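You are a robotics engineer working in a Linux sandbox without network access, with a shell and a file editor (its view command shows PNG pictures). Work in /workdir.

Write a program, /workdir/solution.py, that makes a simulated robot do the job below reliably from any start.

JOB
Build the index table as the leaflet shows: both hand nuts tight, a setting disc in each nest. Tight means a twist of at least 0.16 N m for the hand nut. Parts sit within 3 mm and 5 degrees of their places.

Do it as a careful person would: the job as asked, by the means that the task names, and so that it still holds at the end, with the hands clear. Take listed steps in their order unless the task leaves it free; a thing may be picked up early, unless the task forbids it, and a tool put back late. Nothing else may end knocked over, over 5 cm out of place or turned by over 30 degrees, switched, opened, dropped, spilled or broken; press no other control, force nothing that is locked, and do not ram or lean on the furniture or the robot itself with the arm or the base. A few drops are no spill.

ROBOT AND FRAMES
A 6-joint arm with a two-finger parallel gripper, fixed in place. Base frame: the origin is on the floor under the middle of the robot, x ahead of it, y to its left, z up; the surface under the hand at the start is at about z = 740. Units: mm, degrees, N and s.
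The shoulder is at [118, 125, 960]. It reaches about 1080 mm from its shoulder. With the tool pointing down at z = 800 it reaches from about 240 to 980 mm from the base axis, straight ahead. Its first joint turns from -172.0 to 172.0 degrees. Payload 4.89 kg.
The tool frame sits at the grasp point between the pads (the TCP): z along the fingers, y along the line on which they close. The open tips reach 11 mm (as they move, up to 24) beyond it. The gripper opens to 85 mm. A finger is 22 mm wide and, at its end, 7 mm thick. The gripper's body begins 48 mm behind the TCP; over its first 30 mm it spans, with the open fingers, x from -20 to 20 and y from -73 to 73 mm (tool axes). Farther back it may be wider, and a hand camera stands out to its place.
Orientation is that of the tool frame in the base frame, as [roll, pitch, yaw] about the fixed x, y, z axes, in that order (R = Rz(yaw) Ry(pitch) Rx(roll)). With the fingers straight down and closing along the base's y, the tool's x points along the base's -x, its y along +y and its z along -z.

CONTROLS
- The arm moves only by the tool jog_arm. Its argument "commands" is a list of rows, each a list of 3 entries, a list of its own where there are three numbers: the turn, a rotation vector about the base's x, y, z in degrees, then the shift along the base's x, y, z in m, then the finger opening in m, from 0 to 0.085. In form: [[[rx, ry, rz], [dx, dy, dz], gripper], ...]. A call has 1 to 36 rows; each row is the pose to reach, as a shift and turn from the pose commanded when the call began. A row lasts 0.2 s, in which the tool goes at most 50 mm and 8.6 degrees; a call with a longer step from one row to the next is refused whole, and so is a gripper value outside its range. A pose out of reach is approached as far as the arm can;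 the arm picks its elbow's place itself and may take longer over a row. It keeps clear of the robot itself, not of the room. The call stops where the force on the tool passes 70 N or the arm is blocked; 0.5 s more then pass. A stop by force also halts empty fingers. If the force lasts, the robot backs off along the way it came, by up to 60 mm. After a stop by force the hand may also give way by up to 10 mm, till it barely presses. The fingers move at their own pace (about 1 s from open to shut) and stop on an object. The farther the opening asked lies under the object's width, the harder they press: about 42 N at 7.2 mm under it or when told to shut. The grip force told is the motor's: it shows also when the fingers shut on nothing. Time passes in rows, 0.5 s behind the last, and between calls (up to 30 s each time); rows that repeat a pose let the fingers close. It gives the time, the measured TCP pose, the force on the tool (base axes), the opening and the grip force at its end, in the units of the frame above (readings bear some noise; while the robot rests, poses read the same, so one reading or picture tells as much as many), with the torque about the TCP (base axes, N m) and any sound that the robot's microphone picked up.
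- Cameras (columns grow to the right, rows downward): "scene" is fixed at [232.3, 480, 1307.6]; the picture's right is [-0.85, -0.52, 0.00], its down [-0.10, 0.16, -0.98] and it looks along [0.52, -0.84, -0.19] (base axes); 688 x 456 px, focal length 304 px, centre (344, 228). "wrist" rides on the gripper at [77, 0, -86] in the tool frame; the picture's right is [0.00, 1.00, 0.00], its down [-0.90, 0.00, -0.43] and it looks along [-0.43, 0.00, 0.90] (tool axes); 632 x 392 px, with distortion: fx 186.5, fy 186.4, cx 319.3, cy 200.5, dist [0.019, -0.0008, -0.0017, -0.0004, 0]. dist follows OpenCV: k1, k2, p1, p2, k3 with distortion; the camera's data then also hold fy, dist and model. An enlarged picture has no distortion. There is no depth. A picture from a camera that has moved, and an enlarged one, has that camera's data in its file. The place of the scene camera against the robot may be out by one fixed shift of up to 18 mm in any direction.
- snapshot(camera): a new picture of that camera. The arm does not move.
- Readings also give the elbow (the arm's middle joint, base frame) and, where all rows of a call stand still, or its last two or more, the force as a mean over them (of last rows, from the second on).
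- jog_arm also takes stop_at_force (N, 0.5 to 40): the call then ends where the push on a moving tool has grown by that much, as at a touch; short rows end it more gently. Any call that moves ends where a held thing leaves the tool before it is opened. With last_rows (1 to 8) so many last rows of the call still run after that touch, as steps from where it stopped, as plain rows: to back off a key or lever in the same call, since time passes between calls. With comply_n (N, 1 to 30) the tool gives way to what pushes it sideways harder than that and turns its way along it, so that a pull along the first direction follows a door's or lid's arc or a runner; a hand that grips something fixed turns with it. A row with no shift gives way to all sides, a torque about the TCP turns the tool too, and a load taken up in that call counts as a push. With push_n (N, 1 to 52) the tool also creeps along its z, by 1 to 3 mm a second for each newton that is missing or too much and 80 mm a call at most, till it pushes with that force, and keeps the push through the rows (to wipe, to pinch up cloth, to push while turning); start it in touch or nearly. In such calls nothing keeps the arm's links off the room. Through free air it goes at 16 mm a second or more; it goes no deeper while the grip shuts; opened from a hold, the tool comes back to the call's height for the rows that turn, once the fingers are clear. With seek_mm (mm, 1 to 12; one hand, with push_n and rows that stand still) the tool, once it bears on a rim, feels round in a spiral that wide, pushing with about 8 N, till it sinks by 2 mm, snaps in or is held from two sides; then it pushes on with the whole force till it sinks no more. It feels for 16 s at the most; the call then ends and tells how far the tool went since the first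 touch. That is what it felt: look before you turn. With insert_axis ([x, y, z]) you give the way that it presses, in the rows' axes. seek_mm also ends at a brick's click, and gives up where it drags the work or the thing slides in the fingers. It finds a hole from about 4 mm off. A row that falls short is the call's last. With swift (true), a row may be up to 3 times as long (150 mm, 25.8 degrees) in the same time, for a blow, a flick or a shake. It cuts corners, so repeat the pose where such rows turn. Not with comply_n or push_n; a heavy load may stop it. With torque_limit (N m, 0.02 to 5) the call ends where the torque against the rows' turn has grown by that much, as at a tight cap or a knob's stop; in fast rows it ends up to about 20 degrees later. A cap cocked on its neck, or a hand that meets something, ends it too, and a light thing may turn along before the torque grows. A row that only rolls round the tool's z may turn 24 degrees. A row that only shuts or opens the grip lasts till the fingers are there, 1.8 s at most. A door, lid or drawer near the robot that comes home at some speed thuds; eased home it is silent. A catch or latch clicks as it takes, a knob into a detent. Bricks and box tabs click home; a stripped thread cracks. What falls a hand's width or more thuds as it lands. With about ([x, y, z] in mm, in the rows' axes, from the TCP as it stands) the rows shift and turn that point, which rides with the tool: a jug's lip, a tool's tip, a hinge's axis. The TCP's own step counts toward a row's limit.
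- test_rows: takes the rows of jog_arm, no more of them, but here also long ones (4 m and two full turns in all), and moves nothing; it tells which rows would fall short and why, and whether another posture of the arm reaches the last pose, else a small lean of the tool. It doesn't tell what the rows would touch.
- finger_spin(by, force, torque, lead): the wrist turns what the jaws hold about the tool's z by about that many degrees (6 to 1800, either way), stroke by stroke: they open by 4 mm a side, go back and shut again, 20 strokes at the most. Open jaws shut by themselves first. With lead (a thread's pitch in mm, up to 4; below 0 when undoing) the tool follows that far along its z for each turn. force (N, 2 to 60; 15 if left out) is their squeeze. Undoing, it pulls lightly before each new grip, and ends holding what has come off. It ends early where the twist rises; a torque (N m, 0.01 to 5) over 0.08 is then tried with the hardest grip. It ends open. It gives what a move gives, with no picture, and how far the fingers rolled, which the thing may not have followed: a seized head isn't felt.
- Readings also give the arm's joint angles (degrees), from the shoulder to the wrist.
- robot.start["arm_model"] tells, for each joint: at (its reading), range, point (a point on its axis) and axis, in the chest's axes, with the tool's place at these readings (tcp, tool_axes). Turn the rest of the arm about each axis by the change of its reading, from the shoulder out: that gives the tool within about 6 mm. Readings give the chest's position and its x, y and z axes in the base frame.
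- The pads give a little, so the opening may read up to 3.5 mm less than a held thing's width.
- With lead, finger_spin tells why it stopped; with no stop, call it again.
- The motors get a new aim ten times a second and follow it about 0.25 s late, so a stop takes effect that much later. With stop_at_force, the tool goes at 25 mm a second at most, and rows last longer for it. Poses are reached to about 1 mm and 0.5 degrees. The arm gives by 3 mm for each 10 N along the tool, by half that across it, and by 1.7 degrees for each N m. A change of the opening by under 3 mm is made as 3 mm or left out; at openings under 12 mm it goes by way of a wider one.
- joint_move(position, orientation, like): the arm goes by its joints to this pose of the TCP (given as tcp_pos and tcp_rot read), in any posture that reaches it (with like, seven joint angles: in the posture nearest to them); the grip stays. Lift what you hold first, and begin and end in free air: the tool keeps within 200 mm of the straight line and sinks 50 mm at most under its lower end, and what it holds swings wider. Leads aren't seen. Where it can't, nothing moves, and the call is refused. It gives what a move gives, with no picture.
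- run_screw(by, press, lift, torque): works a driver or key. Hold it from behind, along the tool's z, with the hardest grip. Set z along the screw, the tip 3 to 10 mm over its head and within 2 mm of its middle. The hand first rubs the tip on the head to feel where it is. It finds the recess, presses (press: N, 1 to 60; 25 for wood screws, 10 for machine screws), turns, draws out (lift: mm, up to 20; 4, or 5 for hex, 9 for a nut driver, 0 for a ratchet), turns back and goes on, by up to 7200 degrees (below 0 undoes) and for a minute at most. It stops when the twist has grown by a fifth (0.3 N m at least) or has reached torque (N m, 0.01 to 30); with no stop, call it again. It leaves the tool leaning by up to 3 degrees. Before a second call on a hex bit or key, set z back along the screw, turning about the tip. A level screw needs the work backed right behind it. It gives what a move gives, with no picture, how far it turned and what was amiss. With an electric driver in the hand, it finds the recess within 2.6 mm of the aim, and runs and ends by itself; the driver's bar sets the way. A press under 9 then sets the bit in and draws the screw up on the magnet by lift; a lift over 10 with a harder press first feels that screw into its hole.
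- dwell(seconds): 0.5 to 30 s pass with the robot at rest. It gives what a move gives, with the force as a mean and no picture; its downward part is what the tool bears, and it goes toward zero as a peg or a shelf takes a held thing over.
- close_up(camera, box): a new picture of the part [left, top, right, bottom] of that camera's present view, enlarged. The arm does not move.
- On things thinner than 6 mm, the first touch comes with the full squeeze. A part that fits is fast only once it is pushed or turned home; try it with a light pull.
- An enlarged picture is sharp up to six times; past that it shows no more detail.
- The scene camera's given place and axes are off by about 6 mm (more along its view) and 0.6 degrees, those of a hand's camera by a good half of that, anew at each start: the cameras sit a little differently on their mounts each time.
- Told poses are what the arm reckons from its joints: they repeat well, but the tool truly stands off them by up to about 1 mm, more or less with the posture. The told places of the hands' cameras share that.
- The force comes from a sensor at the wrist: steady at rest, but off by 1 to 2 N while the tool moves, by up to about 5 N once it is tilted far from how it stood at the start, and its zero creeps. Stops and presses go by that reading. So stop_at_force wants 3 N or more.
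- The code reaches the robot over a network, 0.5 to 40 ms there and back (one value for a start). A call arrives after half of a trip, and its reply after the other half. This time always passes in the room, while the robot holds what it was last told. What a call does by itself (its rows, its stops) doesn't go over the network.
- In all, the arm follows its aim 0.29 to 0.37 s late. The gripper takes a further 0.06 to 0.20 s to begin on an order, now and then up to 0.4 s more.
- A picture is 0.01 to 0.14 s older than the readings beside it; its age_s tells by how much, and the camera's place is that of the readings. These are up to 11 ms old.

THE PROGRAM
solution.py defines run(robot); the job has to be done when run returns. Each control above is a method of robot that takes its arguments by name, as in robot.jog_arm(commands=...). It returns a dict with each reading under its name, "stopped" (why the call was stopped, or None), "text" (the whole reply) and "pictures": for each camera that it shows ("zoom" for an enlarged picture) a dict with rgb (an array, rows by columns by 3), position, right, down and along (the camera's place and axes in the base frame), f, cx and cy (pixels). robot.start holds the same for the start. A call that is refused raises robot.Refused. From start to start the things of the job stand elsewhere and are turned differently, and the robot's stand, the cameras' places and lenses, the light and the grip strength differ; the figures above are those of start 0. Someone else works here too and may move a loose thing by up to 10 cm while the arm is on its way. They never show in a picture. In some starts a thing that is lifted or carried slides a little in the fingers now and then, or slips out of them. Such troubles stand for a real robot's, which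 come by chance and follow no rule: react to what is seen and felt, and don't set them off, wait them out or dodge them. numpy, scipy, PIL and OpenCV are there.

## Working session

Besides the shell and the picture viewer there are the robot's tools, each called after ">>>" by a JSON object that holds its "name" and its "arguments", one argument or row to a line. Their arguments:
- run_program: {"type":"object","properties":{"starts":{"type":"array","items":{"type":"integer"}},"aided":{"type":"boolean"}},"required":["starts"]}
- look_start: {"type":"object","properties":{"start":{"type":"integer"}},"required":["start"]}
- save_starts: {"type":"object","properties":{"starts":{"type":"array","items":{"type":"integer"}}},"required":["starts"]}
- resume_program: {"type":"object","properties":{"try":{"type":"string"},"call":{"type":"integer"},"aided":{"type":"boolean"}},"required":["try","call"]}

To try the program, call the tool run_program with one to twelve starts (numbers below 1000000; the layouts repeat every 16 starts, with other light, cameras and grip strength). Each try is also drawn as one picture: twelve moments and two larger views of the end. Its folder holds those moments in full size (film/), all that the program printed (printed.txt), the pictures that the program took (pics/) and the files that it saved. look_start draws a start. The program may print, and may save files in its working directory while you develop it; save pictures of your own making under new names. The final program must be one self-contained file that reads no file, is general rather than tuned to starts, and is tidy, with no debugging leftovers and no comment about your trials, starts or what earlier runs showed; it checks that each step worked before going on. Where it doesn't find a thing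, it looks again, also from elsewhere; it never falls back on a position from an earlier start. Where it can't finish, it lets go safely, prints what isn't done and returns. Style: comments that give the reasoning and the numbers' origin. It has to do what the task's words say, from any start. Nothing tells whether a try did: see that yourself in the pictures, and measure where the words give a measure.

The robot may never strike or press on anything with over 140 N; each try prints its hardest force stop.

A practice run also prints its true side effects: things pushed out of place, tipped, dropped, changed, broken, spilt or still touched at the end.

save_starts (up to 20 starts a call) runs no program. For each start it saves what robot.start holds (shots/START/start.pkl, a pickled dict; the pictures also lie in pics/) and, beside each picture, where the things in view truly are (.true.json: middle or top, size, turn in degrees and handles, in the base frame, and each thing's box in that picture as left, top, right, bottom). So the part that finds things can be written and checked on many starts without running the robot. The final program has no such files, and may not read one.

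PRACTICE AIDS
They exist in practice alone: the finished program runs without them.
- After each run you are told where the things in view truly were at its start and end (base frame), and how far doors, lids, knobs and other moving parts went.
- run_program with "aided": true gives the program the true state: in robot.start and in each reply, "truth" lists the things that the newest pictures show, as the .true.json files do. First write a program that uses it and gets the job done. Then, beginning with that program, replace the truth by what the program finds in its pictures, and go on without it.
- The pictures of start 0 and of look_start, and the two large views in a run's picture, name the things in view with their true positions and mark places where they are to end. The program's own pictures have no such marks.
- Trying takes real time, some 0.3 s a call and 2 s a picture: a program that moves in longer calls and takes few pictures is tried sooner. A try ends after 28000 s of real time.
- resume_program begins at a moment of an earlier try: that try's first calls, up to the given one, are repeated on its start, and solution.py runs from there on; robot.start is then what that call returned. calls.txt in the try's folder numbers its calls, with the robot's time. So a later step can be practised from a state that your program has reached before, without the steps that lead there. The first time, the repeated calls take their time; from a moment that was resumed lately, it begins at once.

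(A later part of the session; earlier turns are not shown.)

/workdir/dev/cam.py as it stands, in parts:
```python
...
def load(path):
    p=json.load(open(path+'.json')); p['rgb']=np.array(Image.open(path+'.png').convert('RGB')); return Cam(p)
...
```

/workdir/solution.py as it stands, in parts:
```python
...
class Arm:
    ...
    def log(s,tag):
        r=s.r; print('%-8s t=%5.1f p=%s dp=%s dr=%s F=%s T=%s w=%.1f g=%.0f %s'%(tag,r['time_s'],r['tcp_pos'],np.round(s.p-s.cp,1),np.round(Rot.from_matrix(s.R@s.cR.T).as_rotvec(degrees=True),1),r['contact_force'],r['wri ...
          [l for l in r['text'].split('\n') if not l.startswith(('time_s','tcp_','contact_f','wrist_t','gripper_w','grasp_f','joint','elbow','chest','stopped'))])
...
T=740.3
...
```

View /workdir/pics/leaflet.png

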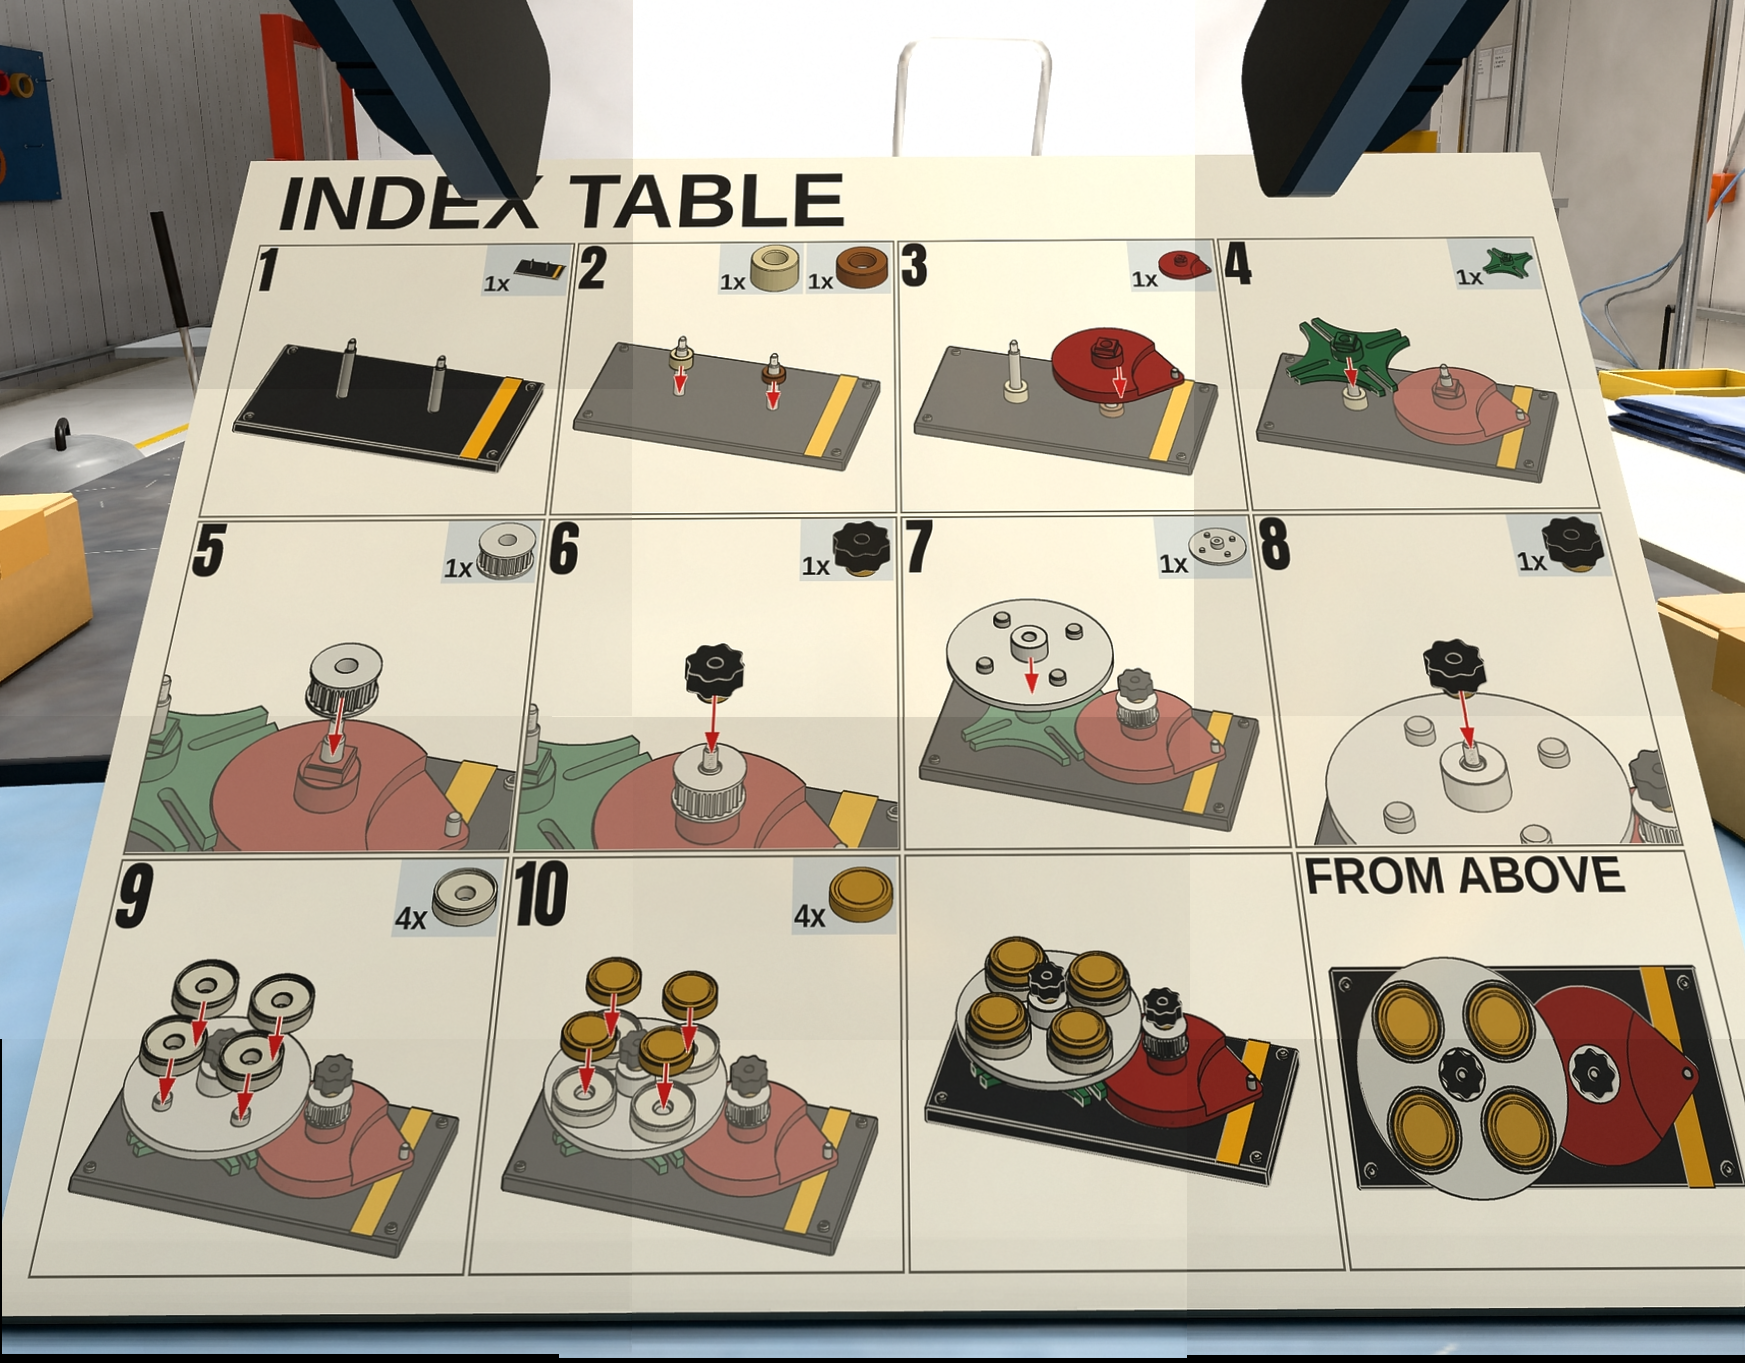

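```bash
cd /workdir; cat dev/mont.py; ls pics shots/1/pics; python3 dev/mont.py pics/m_wrist.png 3 1 $(for i in 0 1 2 3 4 5 6 7 8; do ls shots/$i/pics/*wrist.png; done); cat runs/012_start0/printed.txt | tail -40
```

```text
import sys
from PIL import Image, ImageDraw
import os
def mont(fs,out,cols=2,scale=1.0):
    ims=[Image.open(f).convert('RGB') for f in fs]
    w=int(max(i.size[0] for i in ims)*scale);h=int(max(i.size[1] for i in ims)*scale)
    M=Image.new('RGB',(w*cols,h*((len(ims)+cols-1)//cols)))
    for k,(f,im) in enumerate(zip(fs,ims)):
        if scale!=1: im=im.resize((int(im.size[0]*scale),int(im.size[1]*scale)),Image.LANCZOS)
        ImageDraw.Draw(im).text((3,3),os.path.basename(f),fill=(255,0,255))
        M.paste(im,((k%cols)*w,(k//cols)*h))
    M.save(out)
if __name__=='__main__':
    mont(sys.argv[4:],sys.argv[1],int(sys.argv[2]),float(sys.argv[3]))
pics:
a.png
all_scene_0.png
all_scene_1.png
all_wrist_0.png
all_wrist_1.png
b.png
leaflet.png
ortho_scene.png
t.png

shots/1/pics:
000_scene.json
000_scene.png
000_scene.true.json
000_wrist.json
000_wrist.png
000_wrist.true.json
regrip   t=424.6 p=[608.0, -460.6, 861.5] dp=[-0.4 -0.7  2.2] dr=[0.4 0.1 0.2] F=[-1.9, 0.2, 0.0] T=[-0.03, 0.12, -0.02] w=31.7 g=42  ['mean force: [-0.95, 0.41, -0.27]']
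s1       t=427.3 p=[607.8, -459.4, 861.1] dp=[-0.6  0.5  2.3] dr=[-0.1 -0.1  0.2] F=[-3.2, 3.1, 0.0] T=[-0.07, 0.01, 0.04] w=31.7 g=42  []
s2       t=429.2 p=[608.9, -459.9, 860.6] dp=[0.5 0.  2.2] dr=[0.2 0.2 0.1] F=[-0.7, -0.6, -0.5] T=[-0.05, 0.02, 0.04] w=31.7 g=42  []
regrip   t=435.4 p=[608.1, -460.1, 860.9] dp=[-0.3 -0.2  2.5] dr=[0.3 0.1 0.2] F=[-2.6, 0.2, 0.0] T=[-0.02, 0.07, -0.01] w=31.7 g=41  ['mean force: [-1.45, 0.32, -0.12]']
s1       t=437.7 p=[607.8, -459.7, 860.4] dp=[-0.6  0.2  2.5] dr=[-0.1 -0.3 -0.2] F=[-2.2, 3.2, 2.2] T=[-0.08, 0.06, 0.04] w=31.7 g=42  []
s2       t=439.6 p=[608.4, -459.9, 859.7] dp=[0. 0. 0.] dr=[0. 0. 0.] F=[0.3, 0.6, -0.1] T=[-0.07, 0.04, -0.21] w=31.7 g=42 stopped in row 6: the torque grew by the []
tight    t=440.9 p=[608.4, -459.9, 859.7] dp=[0. 0. 0.] dr=[0.1 0.3 1.5] F=[0.2, 0.2, -0.5] T=[-0.07, 0.05, 0.24] w=31.7 g=42  ['mean force: [0.09, 0.19, -0.61]']
tight    t=442.2 p=[608.4, -459.9, 859.7] dp=[0. 0. 0.] dr=[0.1 0.3 1.3] F=[0.2, -0.1, -0.3] T=[-0.03, 0.04, 0.25] w=31.7 g=42  ['mean force: [0.13, -0.05, -0.2]']
tight    t=443.4 p=[608.4, -459.9, 859.7] dp=[0. 0. 0.] dr=[0.1 0.3 1.4] F=[0.2, 0.1, -0.4] T=[-0.05, 0.04, 0.29] w=31.7 g=42  ['mean force: [0.15, 0.12, -0.3]']
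open     t=444.7 p=[608.4, -459.9, 859.7] dp=[0. 0. 0.] dr=[0.1 0.3 0.9] F=[0.0, 0.3, -0.4] T=[-0.07, 0.0, 0.01] w=44.4 g=0  ['mean force: [0.18, 0.2, -0.35]']
grip     t=457.3 p=[908.9, -84.1, 762.4] dp=[-0.1 -0.1  0.6] dr=[-0.  -0.2  0.7] F=[0.6, 0.7, 2.0] T=[-0.09, 0.05, 0.01] w=56.4 g=40  ['mean force: [-0.07, 0.39, 1.07]']
lift     t=459.4 p=[909.0, -84.1, 899.9] dp=[ 0.  -0.1 -0.1] dr=[-0.  -0.2  0.7] F=[0.0, 0.4, -1.1] T=[-0.07, 0.01, 0.0] w=56.4 g=41  ['mean force: [-0.06, 0.27, -0.73]']
pre      t=468.4 p=[608.2, -512.8, 838.7] dp=[-0.1 -0.4 -0.1] dr=[-0.1  0.1  1. ] F=[0.2, 0.3, -0.6] T=[-0.04, 0.02, 0.02] w=56.4 g=40  []
ins      t=470.2 p=[608.4, -512.6, 827.2] dp=[ 0.1 -0.2  0. ] dr=[-0.1 -0.   1.1] F=[0.4, 0.6, 0.8] T=[-0.01, 0.01, 0.01] w=56.4 g=41 stopped in row 6: the force on the tool  []
   foot at 65.36479781856849
rel      t=471.5 p=[608.4, -512.6, 827.2] dp=[ 0.1 -0.2  0. ] dr=[-0.1  0.1  1. ] F=[0.2, 0.3, -0.2] T=[-0.06, 0.01, 0.01] w=69.1 g=0  ['mean force: [0.15, 0.29, 0.01]']
grip     t=483.6 p=[179.9, -769.4, 766.9] dp=[ 0.9 -0.4  0.2] dr=[0.2 0.1 1. ] F=[0.0, 0.2, -0.2] T=[-0.03, 0.0, 0.01] w=49.7 g=41  ['mean force: [0.05, 0.16, -0.03]']
lift     t=486.6 p=[179.3, -769.8, 899.7] dp=[ 0.3 -0.8 -0.3] dr=[0.2 0.1 1. ] F=[0.0, 0.2, -0.9] T=[-0.02, 0.0, -0.01] w=49.7 g=40  ['mean force: [-0.01, 0.2, -0.84]']
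pre      t=494.4 p=[608.8, -512.9, 851.3] dp=[ 0.5 -0.5 -0.4] dr=[ 0.3 -0.1  1. ] F=[0.1, 0.2, -0.9] T=[-0.03, 0.01, 0.0] w=49.7 g=40  []
ins      t=496.1 p=[609.0, -513.6, 843.3] dp=[ 0.7 -1.2  0. ] dr=[ 0.2 -0.1  1. ] F=[0.4, 0.0, 0.3] T=[-0.06, 0.05, 0.01] w=49.7 g=40 stopped in row 5: the force on the tool  []
   foot at 76.60920117795388
rel      t=497.3 p=[609.0, -513.6, 843.3] dp=[ 0.7 -1.2  0. ] dr=[ 0.2 -0.1  1. ] F=[0.2, 0.1, 0.0] T=[-0.01, 0.04, 0.01] w=61.9 g=0  ['mean force: [0.24, 0.1, 0.07]']
grip     t=507.7 p=[905.1, -331.8, 779.5] dp=[-18.9 -11.8   9.6] dr=[-0.2 -0.5 -3.6] F=[0.3, 2.5, 17.4] T=[0.07, 0.2, -0.02] w=0.0 g=32  ['mean force: [0.09, 2.11, 14.04]']
lift     t=508.9 p=[903.8, -332.0, 859.1] dp=[-20.2 -12.    0. ] dr=[-0.3 -0.4 -3.6] F=[-0.2, 0.5, -0.7] T=[-0.08, -0.03, 0.01] w=0.0 g=31 stopped in row 3: the held thing left th []
grip     t=517.6 p=[903.9, -332.0, 762.5] dp=[-20.1 -12.    0.7] dr=[-0.2 -0.4 -3.6] F=[0.1, 0.1, -0.1] T=[-0.03, 0.01, 0.02] w=54.5 g=40  ['mean force: [0.06, 0.27, 0.03]']
lift     t=519.5 p=[904.1, -332.1, 899.7] dp=[-19.9 -12.1   0. ] dr=[-0.1 -0.5 -3.5] F=[0.1, 0.4, -0.5] T=[-0.07, 0.0, 0.01] w=0.0 g=22 stopped in row 6: the held thing left th ['mean force: [-0.48, 0.67, -0.01]']
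grip     t=527.6 p=[903.7, -332.1, 764.0] dp=[-20.3 -12.1   2.2] dr=[-0.1 -0.5 -3.5] F=[-0.3, 0.8, 4.4] T=[-0.04, 0.08, -0.01] w=0.0 g=31  ['mean force: [-0.16, 0.66, 2.41]']
lift     t=529.6 p=[903.6, -332.3, 899.9] dp=[-20.4 -12.3  -0.1] dr=[-0.1 -0.5 -3.5] F=[0.1, 0.5, -0.3] T=[-0.09, 0.01, -0.01] w=0.0 g=31  ['mean force: [-0.49, 0.62, 0.19]']
Traceback (most recent call last):
  File "solution.py", line 81, in run
    o=pick(a,n,170,57,2); a.go(n+[930]);  a.go(P+[930]); put(a,P,b+180 if k==0 else b+360,o,72,60,57,f=8); see()
                                                         ~~~^^^^^^^^^^^^^^^^^^^^^^^^^^^^^^^^^^^^^^^^^^^^^
  File "solution.py", line 51, in put
    a.go(xy+[T+ztop+off+5],tag='pre')
             ~~~~~~^~~~
TypeError: unsupported operand type(s) for +: 'float' and 'NoneType'
```

View /workdir/pics/m_wrist.png

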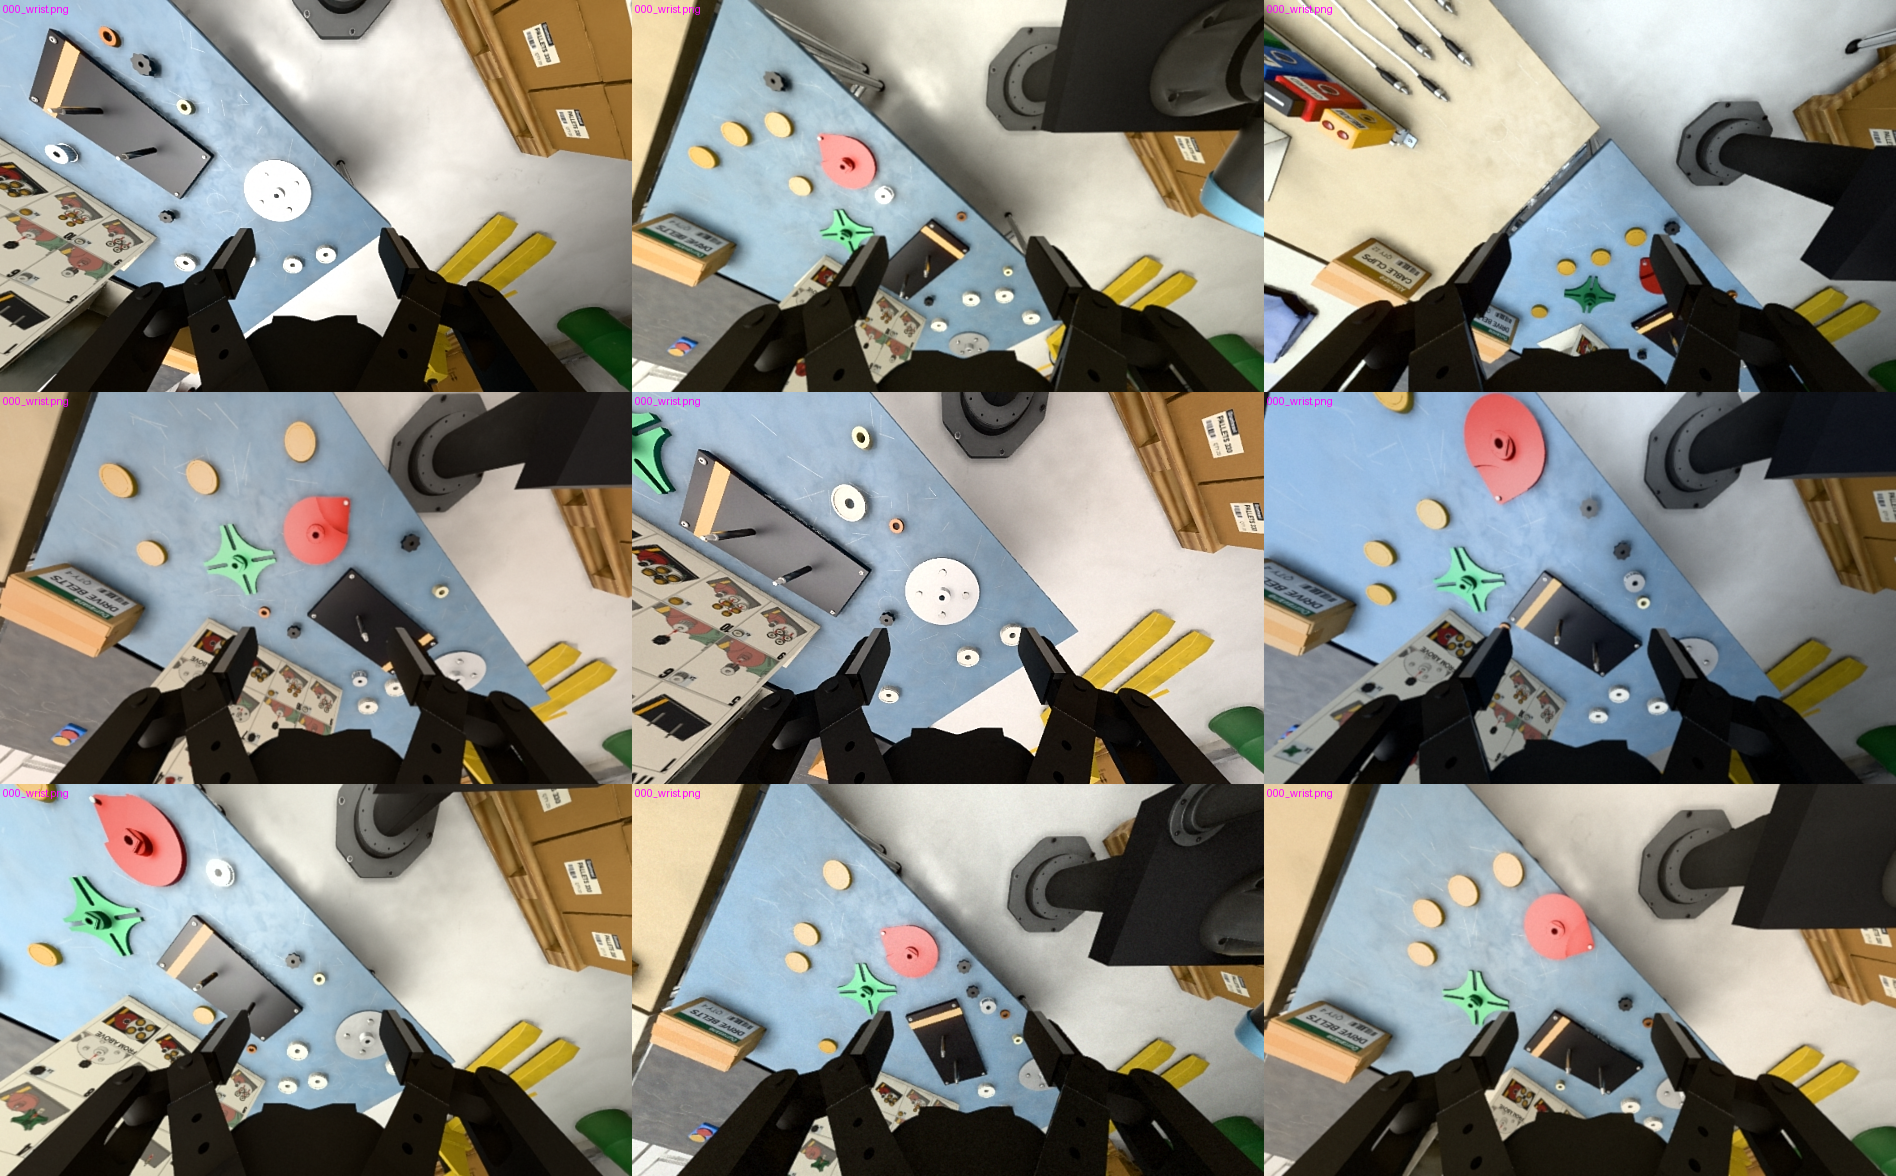

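```bash
cd /workdir; tail -32 runs/012_start0/calls.txt | cut -c1-260; python3 - <<'E'
import pickle,json,numpy as np
s=pickle.load(open('shots/0/start.pkl','rb'))
print({k:v for k,v in s.items() if k not in('pictures','text')})
print(s['pictures']['wrist'].keys())
E
```

```text
190 481.3 s jog_arm
191 483.6 s jog_arm
192 486.6 s jog_arm
193 487.6 s jog_arm
194 491.1 s jog_arm
195 493.1 s jog_arm
196 494.4 s jog_arm
197 496.1 s jog_arm
198 497.3 s jog_arm
199 498.6 s jog_arm
200 498.6 s close_up
201 499.7 s jog_arm
202 502.5 s jog_arm
203 504.2 s jog_arm
204 505.5 s jog_arm
205 507.7 s jog_arm
206 508.9 s jog_arm
207 510.1 s jog_arm
208 512.2 s jog_arm
209 513.9 s jog_arm
210 515.3 s jog_arm
211 517.6 s jog_arm
212 519.5 s jog_arm
213 520.5 s jog_arm
214 522.6 s jog_arm
215 524.3 s jog_arm
216 525.7 s jog_arm
217 527.6 s jog_arm
218 529.6 s jog_arm
219 530.5 s jog_arm
220 533.5 s jog_arm
221 534.8 s jog_arm
{'stopped': None, 'time_s': 0.0, 'tcp_pos': [608.5, -104.5, 1081.9], 'tcp_rot': [180.0, 0.0, -180.0], 'contact_force': [0.0, 0.0, 0.0], 'wrist_torque': [0.0, 0.0, 0.0], 'gripper_width': 85.2, 'grasp_force': 0.1, 'joint angles': [-24.7, 7.3, 0.0, 91.1, 98.5, 90.0, -24.6], 'elbow': [112.0, -15.9, 1382.0], 'chest position': [-0.1, 0.1, 960.1], 'chest axes': [[1.0, -0.0002, 0.0], [0.0002, 1.0, 0.0], [0.0, 0.0, 1.0]], 'arm_model': {'at': [-24.65, 7.31, 0.0, 91.15, 98.49, 89.99, -24.65], 'range': [[-170.0, 170.0], [-95.0, 112.0], [0.0, 0.0], [2.0, 164.0], [-66.0, 273.0], [-170.0, 170.0], [-175.0, 175.0]], 'point': [[60.0, 0.0, 0.0], [117.6, 125.4, 0.0], [117.6, 125.4, 0.0], [112.1, -16.2, 421.5], [464.5, -177.9, 363.8], [517.5, -62.5, 363.8], [608.4, -104.2, 263.9]], 'axis': [[0.0, 0.0, 1.0], [0.4171, 0.9089, 0.0], [0.0, 0.0, 0.0], [0.4171, 0.9089, 0.0], [-0.4171, -0.9089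, 0.0], [-0.9089, 0.4171, -0.0004], [0.0004, -0.0001, -1.0]], 'slides': [False, False, False, False, False, False, False], 'tcp': [608.5, -104.2, 121.8], 'tool_axes': [[-1.0, 0.0001, -0.0004], [0.0001, 1.0, -0.0001], [0.0004, -0.0001, -1.0]]}}
dict_keys(['position', 'right', 'down', 'along', 'f', 'cx', 'cy', 'fy', 'dist', 'model', 'age_s', 'rgb'])
```

```bash
cd /workdir; python3 - <<'E'
import pickle,json,numpy as np,glob
for k in range(16):
    s=pickle.load(open(f'shots/{k}/start.pkl','rb'))
    th={}
    for f in glob.glob(f'shots/{k}/pics/*.true.json'):
        for t in json.load(open(f))['things']:
            th[(t['name'],tuple(t['centre']))]=t
    m=s['arm_model']; c=np.array(s['chest position']); A=np.array(s['chest axes'])
    j1=c+np.array(m['point'][0])@A
    print(k,'chest',c,A[0],'j1',j1.round(),'tcp',s['tcp_pos'],s['joint angles'])
    print('   ',[(n[:9],int(np.hypot(*(np.array(p)-j1)[:2]))) for (n,p) in th if np.hypot(*(np.array(p)-j1)[:2])>880], len(th))
    print('   ',[(n,p,t['size'],t['yaw']) for (n,p),t in th.items() if n.split()[-1] not in('bush','wheel','pulley','nest','disc','nut') and n!='dial plate'])
E
```

```text
0 chest [-1.000e-01  1.000e-01  9.601e+02] [ 1.e+00 -2.e-04  0.e+00] j1 [ 60.   0. 960.] tcp [608.5, -104.5, 1081.9] [-24.7, 7.3, 0.0, 91.1, 98.5, 90.0, -24.6]
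    [('star whee', 890), ('disc nest', 921), ('setting d', 1034), ('disc nest', 907), ('setting d', 890), ('disc nest', 1009), ('setting d', 989)] 16
    [('bed plate', (569.0, -499.0, 788.0), [300.0, 150.0, 97.0], -135.0)]
1 chest [ -0.  -0. 960.] [ 1.e+00 -2.e-04  0.e+00] j1 [ 60.  -0. 960.] tcp [199.9, -411.9, 1106.1] [-89.2, -10.5, 0.0, 104.9, 94.4, 90.0, -89.2]
    [('dial plat', 986), ('disc nest', 915), ('setting d', 996), ('setting d', 893)] 16
    [('bed plate', (548.0, -517.0, 788.0), [300.0, 150.0, 97.0], 137.0)]
2 chest [0.0e+00 1.0e-01 9.6e+02] [ 1.e+00 -2.e-04  0.e+00] j1 [ 60.   0. 960.] tcp [-109.4, -768.2, 1034.4] [-112.2, 41.8, 0.0, 48.3, 90.1, 90.0, -112.2]
    [('setting d', 950)] 16
    [('bed plate', (475.0, -461.0, 788.0), [300.0, 150.0, 97.0], -135.0)]
3 chest [ 1.0e-01 -0.0e+00  9.6e+02] [1. 0. 0.] j1 [ 60.   0. 960.] tcp [264.6, -558.7, 1037.7] [-82.9, 13.5, 0.0, 90.3, 103.8, 90.0, -82.9]
    [('setting d', 913), ('setting d', 925)] 16
    [('bed plate', (457.0, -428.0, 788.0), [300.0, 150.0, 97.0], 51.0)]
4 chest [-1.0e-01  2.0e-01  9.6e+02] [ 1.e+00 -2.e-04  0.e+00] j1 [ 60.   0. 960.] tcp [501.8, -184.6, 1036.1] [-38.9, -2.3, 0.0, 108.1, 105.7, 90.0, -38.9]
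    [('disc nest', 950), ('setting d', 999)] 16
    [('bed plate', (505.0, -515.0, 788.0), [300.0, 150.0, 97.0], -132.0)]
5 chest [ -0.    0.  959.9] [1. 0. 0.] j1 [ 60.   0. 960.] tcp [274.4, -529.9, 1037.4] [-81.5, 10.3, 0.0, 94.2, 104.6, 90.0, -81.5]
    [('disc nest', 885), ('setting d', 1020), ('setting d', 957)] 16
    [('bed plate', (475.0, -542.0, 788.0), [300.0, 150.0, 97.0], -130.0)]
6 chest [-1.000e-01  0.000e+00  9.599e+02] [1. 0. 0.] j1 [ 60.   0. 960.] tcp [381.0, -302.7, 1053.1] [-61.0, -8.4, 0.0, 111.0, 102.5, 90.0, -61.0]
    [('setting d', 956)] 16
    [('bed plate', (502.0, -498.0, 788.0), [300.0, 150.0, 97.0], -137.0)]
7 chest [2.000e-01 0.000e+00 9.601e+02] [1. 0. 0.] j1 [ 60.   0. 960.] tcp [98.7, -544.7, 1089.3] [-100.1, 5.5, 0.0, 92.0, 97.5, 90.0, -100.2]
    [('disc nest', 899), ('setting d', 990), ('setting d', 919)] 16
    [('bed plate', (437.0, -552.0, 788.0), [300.0, 150.0, 97.0], -159.0)]
8 chest [-1.000e-01 -1.000e-01  9.601e+02] [1. 0. 0.] j1 [ 60.  -0. 960.] tcp [184.3, -506.6, 1042.8] [-91.1, 3.4, 0.0, 101.3, 104.7, 90.0, -91.1]
    [('disc nest', 910), ('hand nut', 906)] 16
    [('bed plate', (508.0, -503.0, 788.0), [300.0, 150.0, 97.0], -127.0)]
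9 chest [0.000e+00 1.000e-01 9.601e+02] [ 1.e+00 -2.e-04  0.e+00] j1 [ 60.   0. 960.] tcp [212.7, -386.7, 1073.1] [-87.3, -12.8, 0.0, 111.5, 98.8, 90.0, -87.2]
    [('disc nest', 899), ('disc nest', 907)] 16
    [('bed plate', (486.0, -453.0, 788.0), [300.0, 150.0, 97.0], -127.0)]
10 chest [1.000e-01 1.000e-01 9.601e+02] [ 1.e+00 -2.e-04  0.e+00] j1 [ 60.   0. 960.] tcp [467.6, -183.7, 1065.6] [-41.7, -7.9, 0.0, 108.7, 100.8, 90.1, -41.7]
    [('setting d', 883)] 16
    [('bed plate', (607.0, -487.0, 788.0), [300.0, 150.0, 97.0], 37.0)]
11 chest [0.000e+00 1.000e-01 9.599e+02] [ 1.e+00 -2.e-04  0.e+00] j1 [ 60.   0. 960.] tcp [548.4, -12.4, 1110.2] [-17.4, -2.8, 0.0, 97.5, 94.7, 90.0, -17.3]
    [('disc nest', 939), ('disc nest', 887), ('setting d', 916)] 16
    [('bed plate', (543.0, -378.0, 788.0), [300.0, 150.0, 97.0], 45.0)]
12 chest [1.0e-01 1.0e-01 9.6e+02] [ 1.e+00 -2.e-04  0.e+00] j1 [ 60.   0. 960.] tcp [312.7, -359.1, 1045.4] [-72.6, -8.5, 0.0, 112.2, 103.7, 90.0, -72.6]
    [('star whee', 954), ('setting d', 947)] 16
    [('bed plate', (423.0, -514.0, 788.0), [300.0, 150.0, 97.0], -138.0)]
13 chest [-2.0e-01 -2.0e-01  9.6e+02] [1. 0. 0.] j1 [ 60.  -0. 960.] tcp [411.8, -219.5, 1064.7] [-50.8, -12.7, 0.0, 112.7, 99.9, 90.0, -50.8]
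    [('setting d', 891)] 16
    [('bed plate', (519.0, -533.0, 788.0), [300.0, 150.0, 97.0], -136.0)]
14 chest [-1.0e-01 -2.0e-01  9.6e+02] [1. 0. 0.] j1 [ 60.  -0. 960.] tcp [338.2, -290.4, 1054.1] [-65.7, -14.4, 0.0, 115.5, 101.1, 90.0, -65.7]
    [('star whee', 943), ('setting d', 925)] 16
    [('bed plate', (451.0, -437.0, 788.0), [300.0, 150.0, 97.0], -133.0)]
15 chest [1.0e-01 2.0e-01 9.6e+02] [1. 0. 0.] j1 [ 60.   0. 960.] tcp [67.9, -479.0, 1072.3] [-105.3, -3.5, 0.0, 103.8, 100.4, 90.0, -105.3]
    [('disc nest', 953), ('setting d', 1026)] 16
    [('bed plate', (427.0, -520.0, 788.0), [300.0, 150.0, 97.0], 44.0)]
```

```bash
cd /workdir; cat > dev/motion0.py <<'E'
import numpy as np, pickle
from scipy.spatial.transform import Rotation
TABLE=740.0
def wrap(a, period=360.0): return (a + period/2) % period - period/2
def heading(a): return np.array([np.cos(np.radians(a)), np.sin(np.radians(a)), 0.0])
def tool_axes(yaw, lean=0.0):
    x=heading(yaw); z=np.array([0,0,-1.0])
    return np.c_[x,np.cross(z,x),z]@Rotation.from_euler('y',lean,degrees=True).as_matrix()
J1=np.array([60.0,0,960.0])
def posture(p,R):
    w=p-242*R[:,2]-J1
    j1=np.degrees(np.arctan2(w[1],w[0])-np.arcsin(min(1,134/np.hypot(*w[:2]))))
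    out=np.cross(R[:,2],heading(j1+90)); out/=np.linalg.norm(out)
    k=w-100*out
    return j1,np.hypot(k@heading(j1),k[2]),np.degrees(np.arctan2(out@R[:,1],-out@R[:,0]))
def reachable(p,yaw,lean=0):
    j1,d,t=posture(np.array(p,float),tool_axes(yaw,lean)); return d<808 and abs(t)<171
class Arm:
    def __init__(s,robot):
        s.robot=robot; s.r=robot.start; s.grip=85; s.cp=s.p; s.cR=s.R
    @property
    def p(s): return np.array(s.r['tcp_pos'])
    @property
    def R(s): return Rotation.from_euler('xyz',s.r['tcp_rot'],degrees=True).as_matrix()
    def send(s,poses,**kw):
        rows=[[list(Rotation.from_matrix(R@s.cR.T).as_rotvec(degrees=True)),list((p-s.cp)/1000),s.grip/1000] for p,R in poses]
        s.r=s.robot.jog_arm(commands=rows,**kw)
        p,R=poses[-1]; e=s.p-p; rv=Rotation.from_matrix(s.R@R.T).as_rotvec(degrees=True)
        print('t=%.1f n=%d p=%s e=%s rv=%s j7=%.1f/%.1f d=%.0f j4=%.0f %s'%(s.r['time_s'],len(rows),p.round(),e.round(1),rv.round(1),s.r['joint angles'][6],posture(s.p,s.R)[2],posture(s.p,s.R)[1],s.r['joint angles'][3],s.r['stopped'] or ''))
        if s.r['stopped'] or np.linalg.norm(e)>2.5 or np.linalg.norm(rv)>2: s.cp,s.cR=s.p,s.R; return False
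        s.cp=p+.4*e; s.cR=Rotation.from_rotvec(.4*rv,degrees=True).as_matrix()@R
        return True
    def go(s,p,yaw,lean=0,hold=1,**kw):
        p=np.array(p,float); y0=np.degrees(np.arctan2(s.cR[1,1],s.cR[0,1]))+90; l0=np.degrees(np.arcsin(s.cR[2,0]))
        ja,_,ta=posture(s.cp,s.cR); jb,_,tb=posture(p,tool_axes(yaw,lean))
        turn=wrap(jb-ja)-(tb-ta); turn+=wrap(yaw-y0-turn)
        n=int(max(1,np.ceil(np.linalg.norm(p-s.cp)/42),np.ceil(np.hypot(turn,lean-l0)/7.8)))
        poses=[]
        for t in np.arange(1,n+1)/n:
            q=s.cp+t*(p-s.cp); R=tool_axes(y0+t*turn,l0+t*(lean-l0)); j,d,_=posture(q,R)
            poses.append((q-heading(j)*max(0,d-810),R))
        poses+=poses[-1:]*hold
        m=int(np.ceil(len(poses)/22)); m=int(np.ceil(len(poses)/m))
        for i in range(0,len(poses),m):
            if not s.send(poses[i:i+m],**kw): return False
        return True
E
cat dev/motion0.py > solution.py; cat >> solution.py <<'E'
CAM=np.array([76.6,0,-86.5]); CAX=np.array([[0,1,0],[-.902,0,-.431],[-.431,0,.902]])
def run(robot):
    a=Arm(robot); log=[]; things={}
    def note(r):
        for t in r.get('truth',[]): things[(t['name'],round(t['centre'][0]/20),round(t['centre'][1]/20))]=t
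    def keep(tag,r,key,extra=None):
        log.append((tag,a.r['tcp_pos'],a.r['tcp_rot'],r['pictures'][key],extra)); note(r)
    def zoom(tag,P,rad,extra=None):
        c=CAX@(a.R.T@(np.array(P)-a.p)-CAM); u=319.3+186.5*c[0]/c[2]; v=200.5+186.5*c[1]/c[2]; h=max(40,186.5*rad/c[2])
        box=[max(0,u-h*1.2),max(0,v-h),min(632,u+h*1.2),min(392,v+h)]
        keep(tag,robot.close_up(camera='wrist',box=[float(b) for b in box]),'zoom',extra)
    note(robot.start)
    b0=np.degrees(np.arctan2(a.p[1],a.p[0]))
    bs=[-15,-40,-65,-90]
    if b0<-52: bs=bs[::-1]
    a.go([a.p[0],a.p[1],1150],180)
    for b in bs:
        a.go(heading(b)*730+[0,0,1210],b+180)
        keep('wide',robot.snapshot(camera='wrist'),'wrist'); keep('survey',robot.close_up(camera='wrist',box=[160,0,480,250]),'zoom')
    bed=[t for t in things.values() if t['name']=='bed plate'][0]; B=np.array(bed['centre'][:2]+[756.0]); bb=np.degrees(np.arctan2(B[1],B[0]))
    for w,h in [(-135,900),(-45,960),(45,900),(135,960)]:
        y=bb+180+w; p=np.r_[B[:2],h]-heading(y)*50
        if w==-135: a.go(np.r_[p[:2],1100],y)
        a.go(p,y); zoom('cal',B,160,bed)
    todo=[t for t in things.values() if t['name'].split()[-1] in('bush','wheel','pulley','nest','disc','nut') or t['name']=='dial plate']
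    todo.sort(key=lambda t:-np.arctan2(t['centre'][1],t['centre'][0]))
    for t in todo:
        P=np.array(t['centre'],float); P[2]=740+t['size'][2]; b=np.degrees(np.arctan2(P[1],P[0]-60))-8
        q=P+[0,0,65]
        for lean in range(0,50,5):
            y=b+(180+np.random.uniform(-60,60) if lean==0 else 14)
            if reachable(q,y,lean): break
        r=np.hypot(*a.cp[:2]); y0=np.degrees(np.arctan2(a.cR[1,1],a.cR[0,1]))+90; l0=np.degrees(np.arcsin(a.cR[2,0]))
        a.go(np.r_[a.cp[:2],880],y0,l0,hold=0)
        if r>720: a.go(np.r_[a.cp[:2]*720/r,880],y0,l0,hold=0)
        r=np.hypot(*q[:2]); a.go(np.r_[q[:2]*min(1,720/r),880],y,lean,hold=0)
        if r>720: a.go(np.r_[q[:2],880],y,lean,hold=0)
        a.go(q,y,lean); zoom('part',P,max(t['size'][:2])/2+18,t)
    pickle.dump((log,list(things.values())),open('log.pkl','wb'))
E
python3 - <<'E'
import sys; sys.path.insert(0,'/workdir/dev')
from motion0 import *
print(posture(np.array([608.5,-104.5,1081.9]),tool_axes(180)), posture(np.array([608.5,-104.5,1081.9]),tool_axes(170)))
R=tool_axes(30,20); print(np.degrees(np.arctan2(R[1,1],R[0,1]))+90,np.degrees(np.arcsin(R[2,0])))
E
```

```text
(np.float64(-24.672411590270244), np.float64(572.5644278907585), np.float64(-24.672411590270244)) (np.float64(-24.672411590270244), np.float64(572.5644278907585), np.float64(-14.672411590270254))
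29.999999999999993 19.999999999999996
```

>>> {"name": "run_program", "arguments": {
  "starts": [1,3],
  "aided": true
}}

```text
start 1: the program ran to its end; ended at 144 s after 107 calls; force stops 0; side effects: none; picture: runs/013_start1/film.png
truly, at the start (base frame, mm): bed plate middle [548.0, -517.0, 788.0], turned 137.0 degrees; short bush middle [381.0, -389.0, 745.0], turned 41.0 degrees; tall bush middle [577.0, -238.0, 748.0], turned 68.0 degrees; driver wheel middle [228.0, -665.0, 759.0], turned -139.0 degrees; star wheel middle [436.0, -712.0, 755.0], turned -131.0 degrees; toothed pulley middle [316.0, -586.0, 750.0], turned -61.0 degrees; dial plate middle [985.0, -344.0, 753.0], turned 104.0 degrees; disc nest middle [706.0, -348.0, 748.0], turned -127.0 degrees; setting disc middle [294.0, -790.0, 746.0], turned -77.0 degrees; disc nest middle [688.0, -236.0, 748.0], turned -114.0 degrees; setting disc middle [154.0, -787.0, 746.0], turned -139.0 degrees; disc nest middle [851.0, -461.0, 748.0], turned -121.0 degrees; setting disc middle [226.0, -983.0, 746.0], turned -84.0 degrees; disc nest middle [805.0, -125.0, 748.0], turned 45.0 degrees; setting disc middle [175.0, -886.0, 746.0], turned 119.0 degrees; hand nut middle [77.0, -756.0, 750.0], turned 23.0 degrees
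truly, at the end (base frame, mm): bed plate middle [548.0, -517.0, 788.0], turned 137.0 degrees; short bush middle [381.0, -389.0, 745.0], turned 41.0 degrees; tall bush middle [577.0, -238.0, 748.0], turned 68.0 degrees; driver wheel middle [228.0, -665.0, 759.0], turned -139.0 degrees; star wheel middle [436.0, -712.0, 755.0], turned -131.0 degrees; toothed pulley middle [316.0, -586.0, 750.0], turned -61.0 degrees; dial plate middle [985.0, -344.0, 753.0], turned 104.0 degrees; disc nest middle [706.0, -348.0, 748.0], turned -127.0 degrees; setting disc middle [294.0, -790.0, 746.0], turned -77.0 degrees; disc nest middle [688.0, -236.0, 748.0], turned -114.0 degrees; setting disc middle [154.0, -787.0, 746.0], turned -139.0 degrees; disc nest middle [851.0, -461.0, 748.0], turned -121.0 degrees; setting disc middle [226.0, -983.0, 746.0], turned -84.0 degrees; disc nest middle [805.0, -125.0, 748.0], turned 45.0 degrees; setting disc middle [175.0, -886.0, 746.0], turned 119.0 degrees; hand nut middle [77.0, -756.0, 750.0], turned 23.0 degrees
5 d=720 j4=56 
t=106.2 n=2 p=[ 294. -790.  880.] e=[-0.1 -0.   0.3] rv=[0.1 0.  0. ] j7=-23.4/-23.5 d=732 j4=53 
t=107.6 n=3 p=[ 251. -675.  880.] e=[-0.2 -0.1 -0.3] rv=[-0. -0.  0.] j7=-25.8/-25.8 d=610 j4=83 
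t=108.6 n=2 p=[ 228. -665.  880.] e=[0.1 0.1 0.6] rv=[-0.   0.  -0.2] j7=-15.1/-15.1 d=595 j4=86 
t=109.6 n=2 p=[ 228. -665.  844.] e=[ 0.2  0.1 -0.5] rv=[ 0.1  0.  -0.1] j7=-15.2/-15.2 d=587 j4=88 
t=110.4 n=1 p=[ 228. -665.  880.] e=[ 0.  -0.3  0.4] rv=[-0.  -0.  -0.1] j7=-15.2/-15.2 d=596 j4=86 
t=113.4 n=12 p=[ 195. -683.  880.] e=[-0.1  0.2 -0.1] rv=[-0.  -0.2 -0.1] j7=68.6/68.6 d=613 j4=83 
t=116.5 n=12 p=[ 161. -702.  880.] e=[0.2 0.1 0.4] rv=[ 0.2 -0.2 -0.2] j7=160.7/160.7 d=511 j4=103 
t=118.5 n=7 p=[ 226. -983.  880.] e=[ 0.7  0.5 -0.5] rv=[0.3 0.1 0. ] j7=166.1/166.1 d=801 j4=23 
t=119.7 n=3 p=[ 226. -983.  817.] e=[-0.4 -0.2  0.4] rv=[-0.  0.  0.] j7=166.0/166.0 d=795 j4=27 
t=120.7 n=2 p=[ 226. -983.  880.] e=[-0.  -0.4 -0.1] rv=[0.1 0.  0. ] j7=166.0/166.1 d=801 j4=23 
t=122.7 n=7 p=[ 161. -702.  880.] e=[0.3 0.4 0.1] rv=[-0.3 -0.1  0. ] j7=160.5/160.5 d=509 j4=103 
t=125.9 n=13 p=[ 150. -704.  880.] e=[ 0.3 -0.2 -0.3] rv=[ 0.1 -0.   0.2] j7=59.2/59.1 d=636 j4=78 
t=128.9 n=12 p=[ 140. -706.  880.] e=[-0.  -0.4 -0.1] rv=[0.3 0.  0.2] j7=-27.5/-27.4 d=621 j4=81 
t=130.6 n=5 p=[ 175. -886.  880.] e=[0.2 0.2 0.2] rv=[ 0.1 -0.2  0.1] j7=-24.2/-24.2 d=800 j4=24 
t=131.8 n=3 p=[ 175. -886.  817.] e=[ 0.2  0.2 -0.4] rv=[-0.  -0.2  0.1] j7=-24.2/-24.2 d=789 j4=30 
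t=132.8 n=2 p=[ 175. -886.  880.] e=[-0.2 -0.5  0.2] rv=[-0.1 -0.2  0. ] j7=-24.2/-24.2 d=800 j4=24 
t=134.4 n=5 p=[ 140. -706.  880.] e=[-0.3 -0.3  0. ] rv=[-0.1  0.2  0. ] j7=-27.3/-27.3 d=619 j4=82 
t=135.4 n=2 p=[ 138. -707.  880.] e=[ 0.   0.2 -0.2] rv=[ 0.   0.2 -0.1] j7=-18.8/-18.8 d=620 j4=82 
t=136.4 n=2 p=[ 154. -787.  880.] e=[0.  0.  0.1] rv=[0.1 0.2 0. ] j7=-17.2/-17.2 d=701 j4=62 
t=137.7 n=3 p=[ 154. -787.  817.] e=[-0.2  0.2 -0.3] rv=[-0.1 -0.2  0. ] j7=-17.4/-17.4 d=687 j4=66 
t=138.7 n=2 p=[ 154. -787.  880.] e=[-0.2  0.2  0.3] rv=[-0.1 -0.2  0. ] j7=-17.4/-17.4 d=699 j4=62 
t=139.8 n=2 p=[ 138. -707.  880.] e=[-0.   0.3  0.3] rv=[-0.1 -0.1  0. ] j7=-19.0/-19.0 d=619 j4=82 
t=141.9 n=3 p=[  73. -716.  880.] e=[ 0.  -0.3 -0.9] rv=[ 0.1 -0.1  0. ] j7=-8.5/-8.5 d=626 j4=80 
t=142.8 n=1 p=[  77. -756.  880.] e=[ 1.2  0.3 -0.1] rv=[ 0.1 -0.1  0.1] j7=-7.6/-7.7 d=664 j4=71 
t=144.0 n=3 p=[  77. -756.  826.] e=[ 0.1 -0.3 -0.1] rv=[ 0.1 -0.1  0. ] j7=-7.7/-7.6 d=654 j4=74

start 3: the program ran to its end; ended at 131 s after 103 calls; force stops 0; side effects: none; picture: runs/013_start3/film.png
truly, at the start (base frame, mm): bed plate middle [457.0, -428.0, 788.0], turned 51.0 degrees; short bush middle [416.0, -691.0, 745.0], turned -128.0 degrees; tall bush middle [357.0, -297.0, 748.0], turned -44.0 degrees; driver wheel middle [228.0, -561.0, 759.0], turned 134.0 degrees; star wheel middle [296.0, -727.0, 755.0], turned 55.0 degrees; toothed pulley middle [629.0, -447.0, 750.0], turned 46.0 degrees; dial plate middle [612.0, -189.0, 753.0], turned -133.0 degrees; disc nest middle [665.0, -339.0, 748.0], turned -122.0 degrees; setting disc middle [148.0, -763.0, 746.0], turned -26.0 degrees; disc nest middle [907.0, -206.0, 748.0], turned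 18.0 degrees; setting disc middle [157.0, -908.0, 746.0], turned 131.0 degrees; disc nest middle [750.0, -410.0, 748.0], turned -18.0 degrees; setting disc middle [280.0, -899.0, 746.0], turned -9.0 degrees; disc nest middle [766.0, -120.0, 748.0], turned 162.0 degrees; setting disc middle [99.0, -594.0, 746.0], turned 98.0 degrees; hand nut middle [252.0, -387.0, 750.0], turned -139.0 degrees
truly, at the end (base frame, mm): bed plate middle [457.0, -428.0, 788.0], turned 51.0 degrees; short bush middle [416.0, -691.0, 745.0], turned -128.0 degrees; tall bush middle [357.0, -297.0, 748.0], turned -44.0 degrees; driver wheel middle [228.0, -561.0, 759.0], turned 134.0 degrees; star wheel middle [296.0, -727.0, 755.0], turned 55.0 degrees; toothed pulley middle [629.0, -447.0, 750.0], turned 46.0 degrees; dial plate middle [612.0, -189.0, 753.0], turned -133.0 degrees; disc nest middle [665.0, -339.0, 748.0], turned -122.0 degrees; setting disc middle [148.0, -763.0, 746.0], turned -26.0 degrees; disc nest middle [907.0, -206.0, 748.0], turned 18.0 degrees; setting disc middle [157.0, -908.0, 746.0], turned 131.0 degrees; disc nest middle [750.0, -410.0, 748.0], turned -18.0 degrees; setting disc middle [280.0, -899.0, 746.0], turned -9.0 degrees; disc nest middle [766.0, -120.0, 748.0], turned 162.0 degrees; setting disc middle [99.0, -594.0, 746.0], turned 98.0 degrees; hand nut middle [252.0, -387.0, 750.0], turned -139.0 degrees

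t=89.2 n=2 p=[ 296. -727.  880.] e=[0.4 0.5 0.1] rv=[ 0.1  0.3 -0.1] j7=-50.5/-50.5 d=673 j4=69 
t=90.4 n=3 p=[ 296. -727.  836.] e=[ 0.1 -0.4 -0.1] rv=[-0.1  0.3 -0.1] j7=-50.5/-50.5 d=664 j4=71 
t=91.4 n=2 p=[ 296. -727.  880.] e=[0.1 0.7 0.1] rv=[-0.2  0.1 -0.1] j7=-50.5/-50.5 d=672 j4=69 
t=92.6 n=2 p=[ 272. -667.  880.] e=[ 0.1  0.3 -0.2] rv=[ 0.  -0.1  0.3] j7=-52.4/-52.4 d=608 j4=84 
t=95.4 n=11 p=[ 228. -561.  880.] e=[-0.1 -0.8  0.7] rv=[-0.3 -0.2 -0.3] j7=27.4/27.5 d=497 j4=105 
t=96.4 n=2 p=[ 228. -561.  844.] e=[0.1 0.6 0. ] rv=[-0.2 -0.1 -0.1] j7=27.3/27.3 d=485 j4=107 
t=97.2 n=1 p=[ 228. -561.  880.] e=[ 0.1 -0.5 -0.4] rv=[-0.1  0.4 -0. ] j7=27.5/27.5 d=497 j4=105 
t=101.4 n=18 p=[ 214. -687.  880.] e=[-0.8  0.1 -0.4] rv=[ 0.1 -0.2  0.2] j7=161.1/161.1 d=590 j4=88 
t=103.2 n=6 p=[ 280. -899.  880.] e=[-0.1  0.4 -0.1] rv=[ 0.2 -0.   0.4] j7=165.1/165.0 d=810 j4=15 
t=104.4 n=3 p=[ 280. -899.  817.] e=[-0.3  0.1  0.3] rv=[-0.5 -0.1 -0.2] j7=165.6/165.5 d=798 j4=25 
t=105.4 n=2 p=[ 280. -899.  880.] e=[-0.1 -0.3 -0.2] rv=[-0.3 -0.  -0.1] j7=165.6/165.5 d=807 j4=18 
t=107.2 n=6 p=[ 214. -688.  880.] e=[-0.5  0.1  0.6] rv=[-0.3 -0.1 -0.1] j7=161.5/161.5 d=589 j4=88 
t=110.6 n=14 p=[ 137. -707.  880.] e=[-0.2 -0.5  0.4] rv=[-0.1 -0.1  0.2] j7=48.5/48.5 d=620 j4=81 
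t=111.6 n=2 p=[ 148. -763.  880.] e=[ 0.6 -0.5  0.1] rv=[-0.  -0.   0.1] j7=49.9/49.9 d=677 j4=68 
t=112.8 n=3 p=[ 148. -763.  817.] e=[-0.1  0.1 -0.1] rv=[-0.1 -0.1  0.1] j7=49.8/49.8 d=663 j4=72 
t=113.8 n=2 p=[ 148. -763.  880.] e=[ 0.   0.2 -0.6] rv=[-0.1  0.   0.1] j7=49.8/49.8 d=675 j4=69 
t=114.8 n=2 p=[ 137. -707.  880.] e=[ 0.   0.1 -0.6] rv=[-0.2 -0.   0.1] j7=48.7/48.6 d=619 j4=82 
t=118.3 n=15 p=[ 123. -709.  880.] e=[ 0.3 -0.1  0.4] rv=[ 0.  -0.1 -0.3] j7=162.0/161.9 d=599 j4=86 
t=120.0 n=5 p=[ 157. -908.  880.] e=[ 0.4  0.3 -0.2] rv=[ 0.1 -0.1 -0.2] j7=165.4/165.5 d=797 j4=25 
t=121.2 n=3 p=[ 157. -908.  817.] e=[0.2 0.3 0.5] rv=[ 0.  -0.1 -0.2] j7=165.4/165.5 d=787 j4=31 
t=122.2 n=2 p=[ 157. -908.  880.] e=[-0.1 -0.3 -0.8] rv=[ 0.  -0.1 -0.1] j7=165.4/165.4 d=797 j4=25 
t=123.8 n=5 p=[ 123. -710.  880.] e=[-0.4  0.3 -0.2] rv=[-0.3 -0.2 -0. ] j7=161.7/161.6 d=597 j4=86 
t=127.0 n=13 p=[ 111. -652.  880.] e=[ 0.  -0.2  0.2] rv=[-0.1  0.3  0.5] j7=61.7/61.7 d=567 j4=92 
t=130.2 n=13 p=[  99. -594.  880.] e=[ 0.5 -0.2  0.1] rv=[ 0.  -0.1  0.1] j7=-36.7/-36.7 d=507 j4=103 
t=131.4 n=3 p=[  99. -594.  817.] e=[-0.2  0.  -0.2] rv=[ 0.1 -0.  -0.1] j7=-36.6/-36.6 d=491 j4=106
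```

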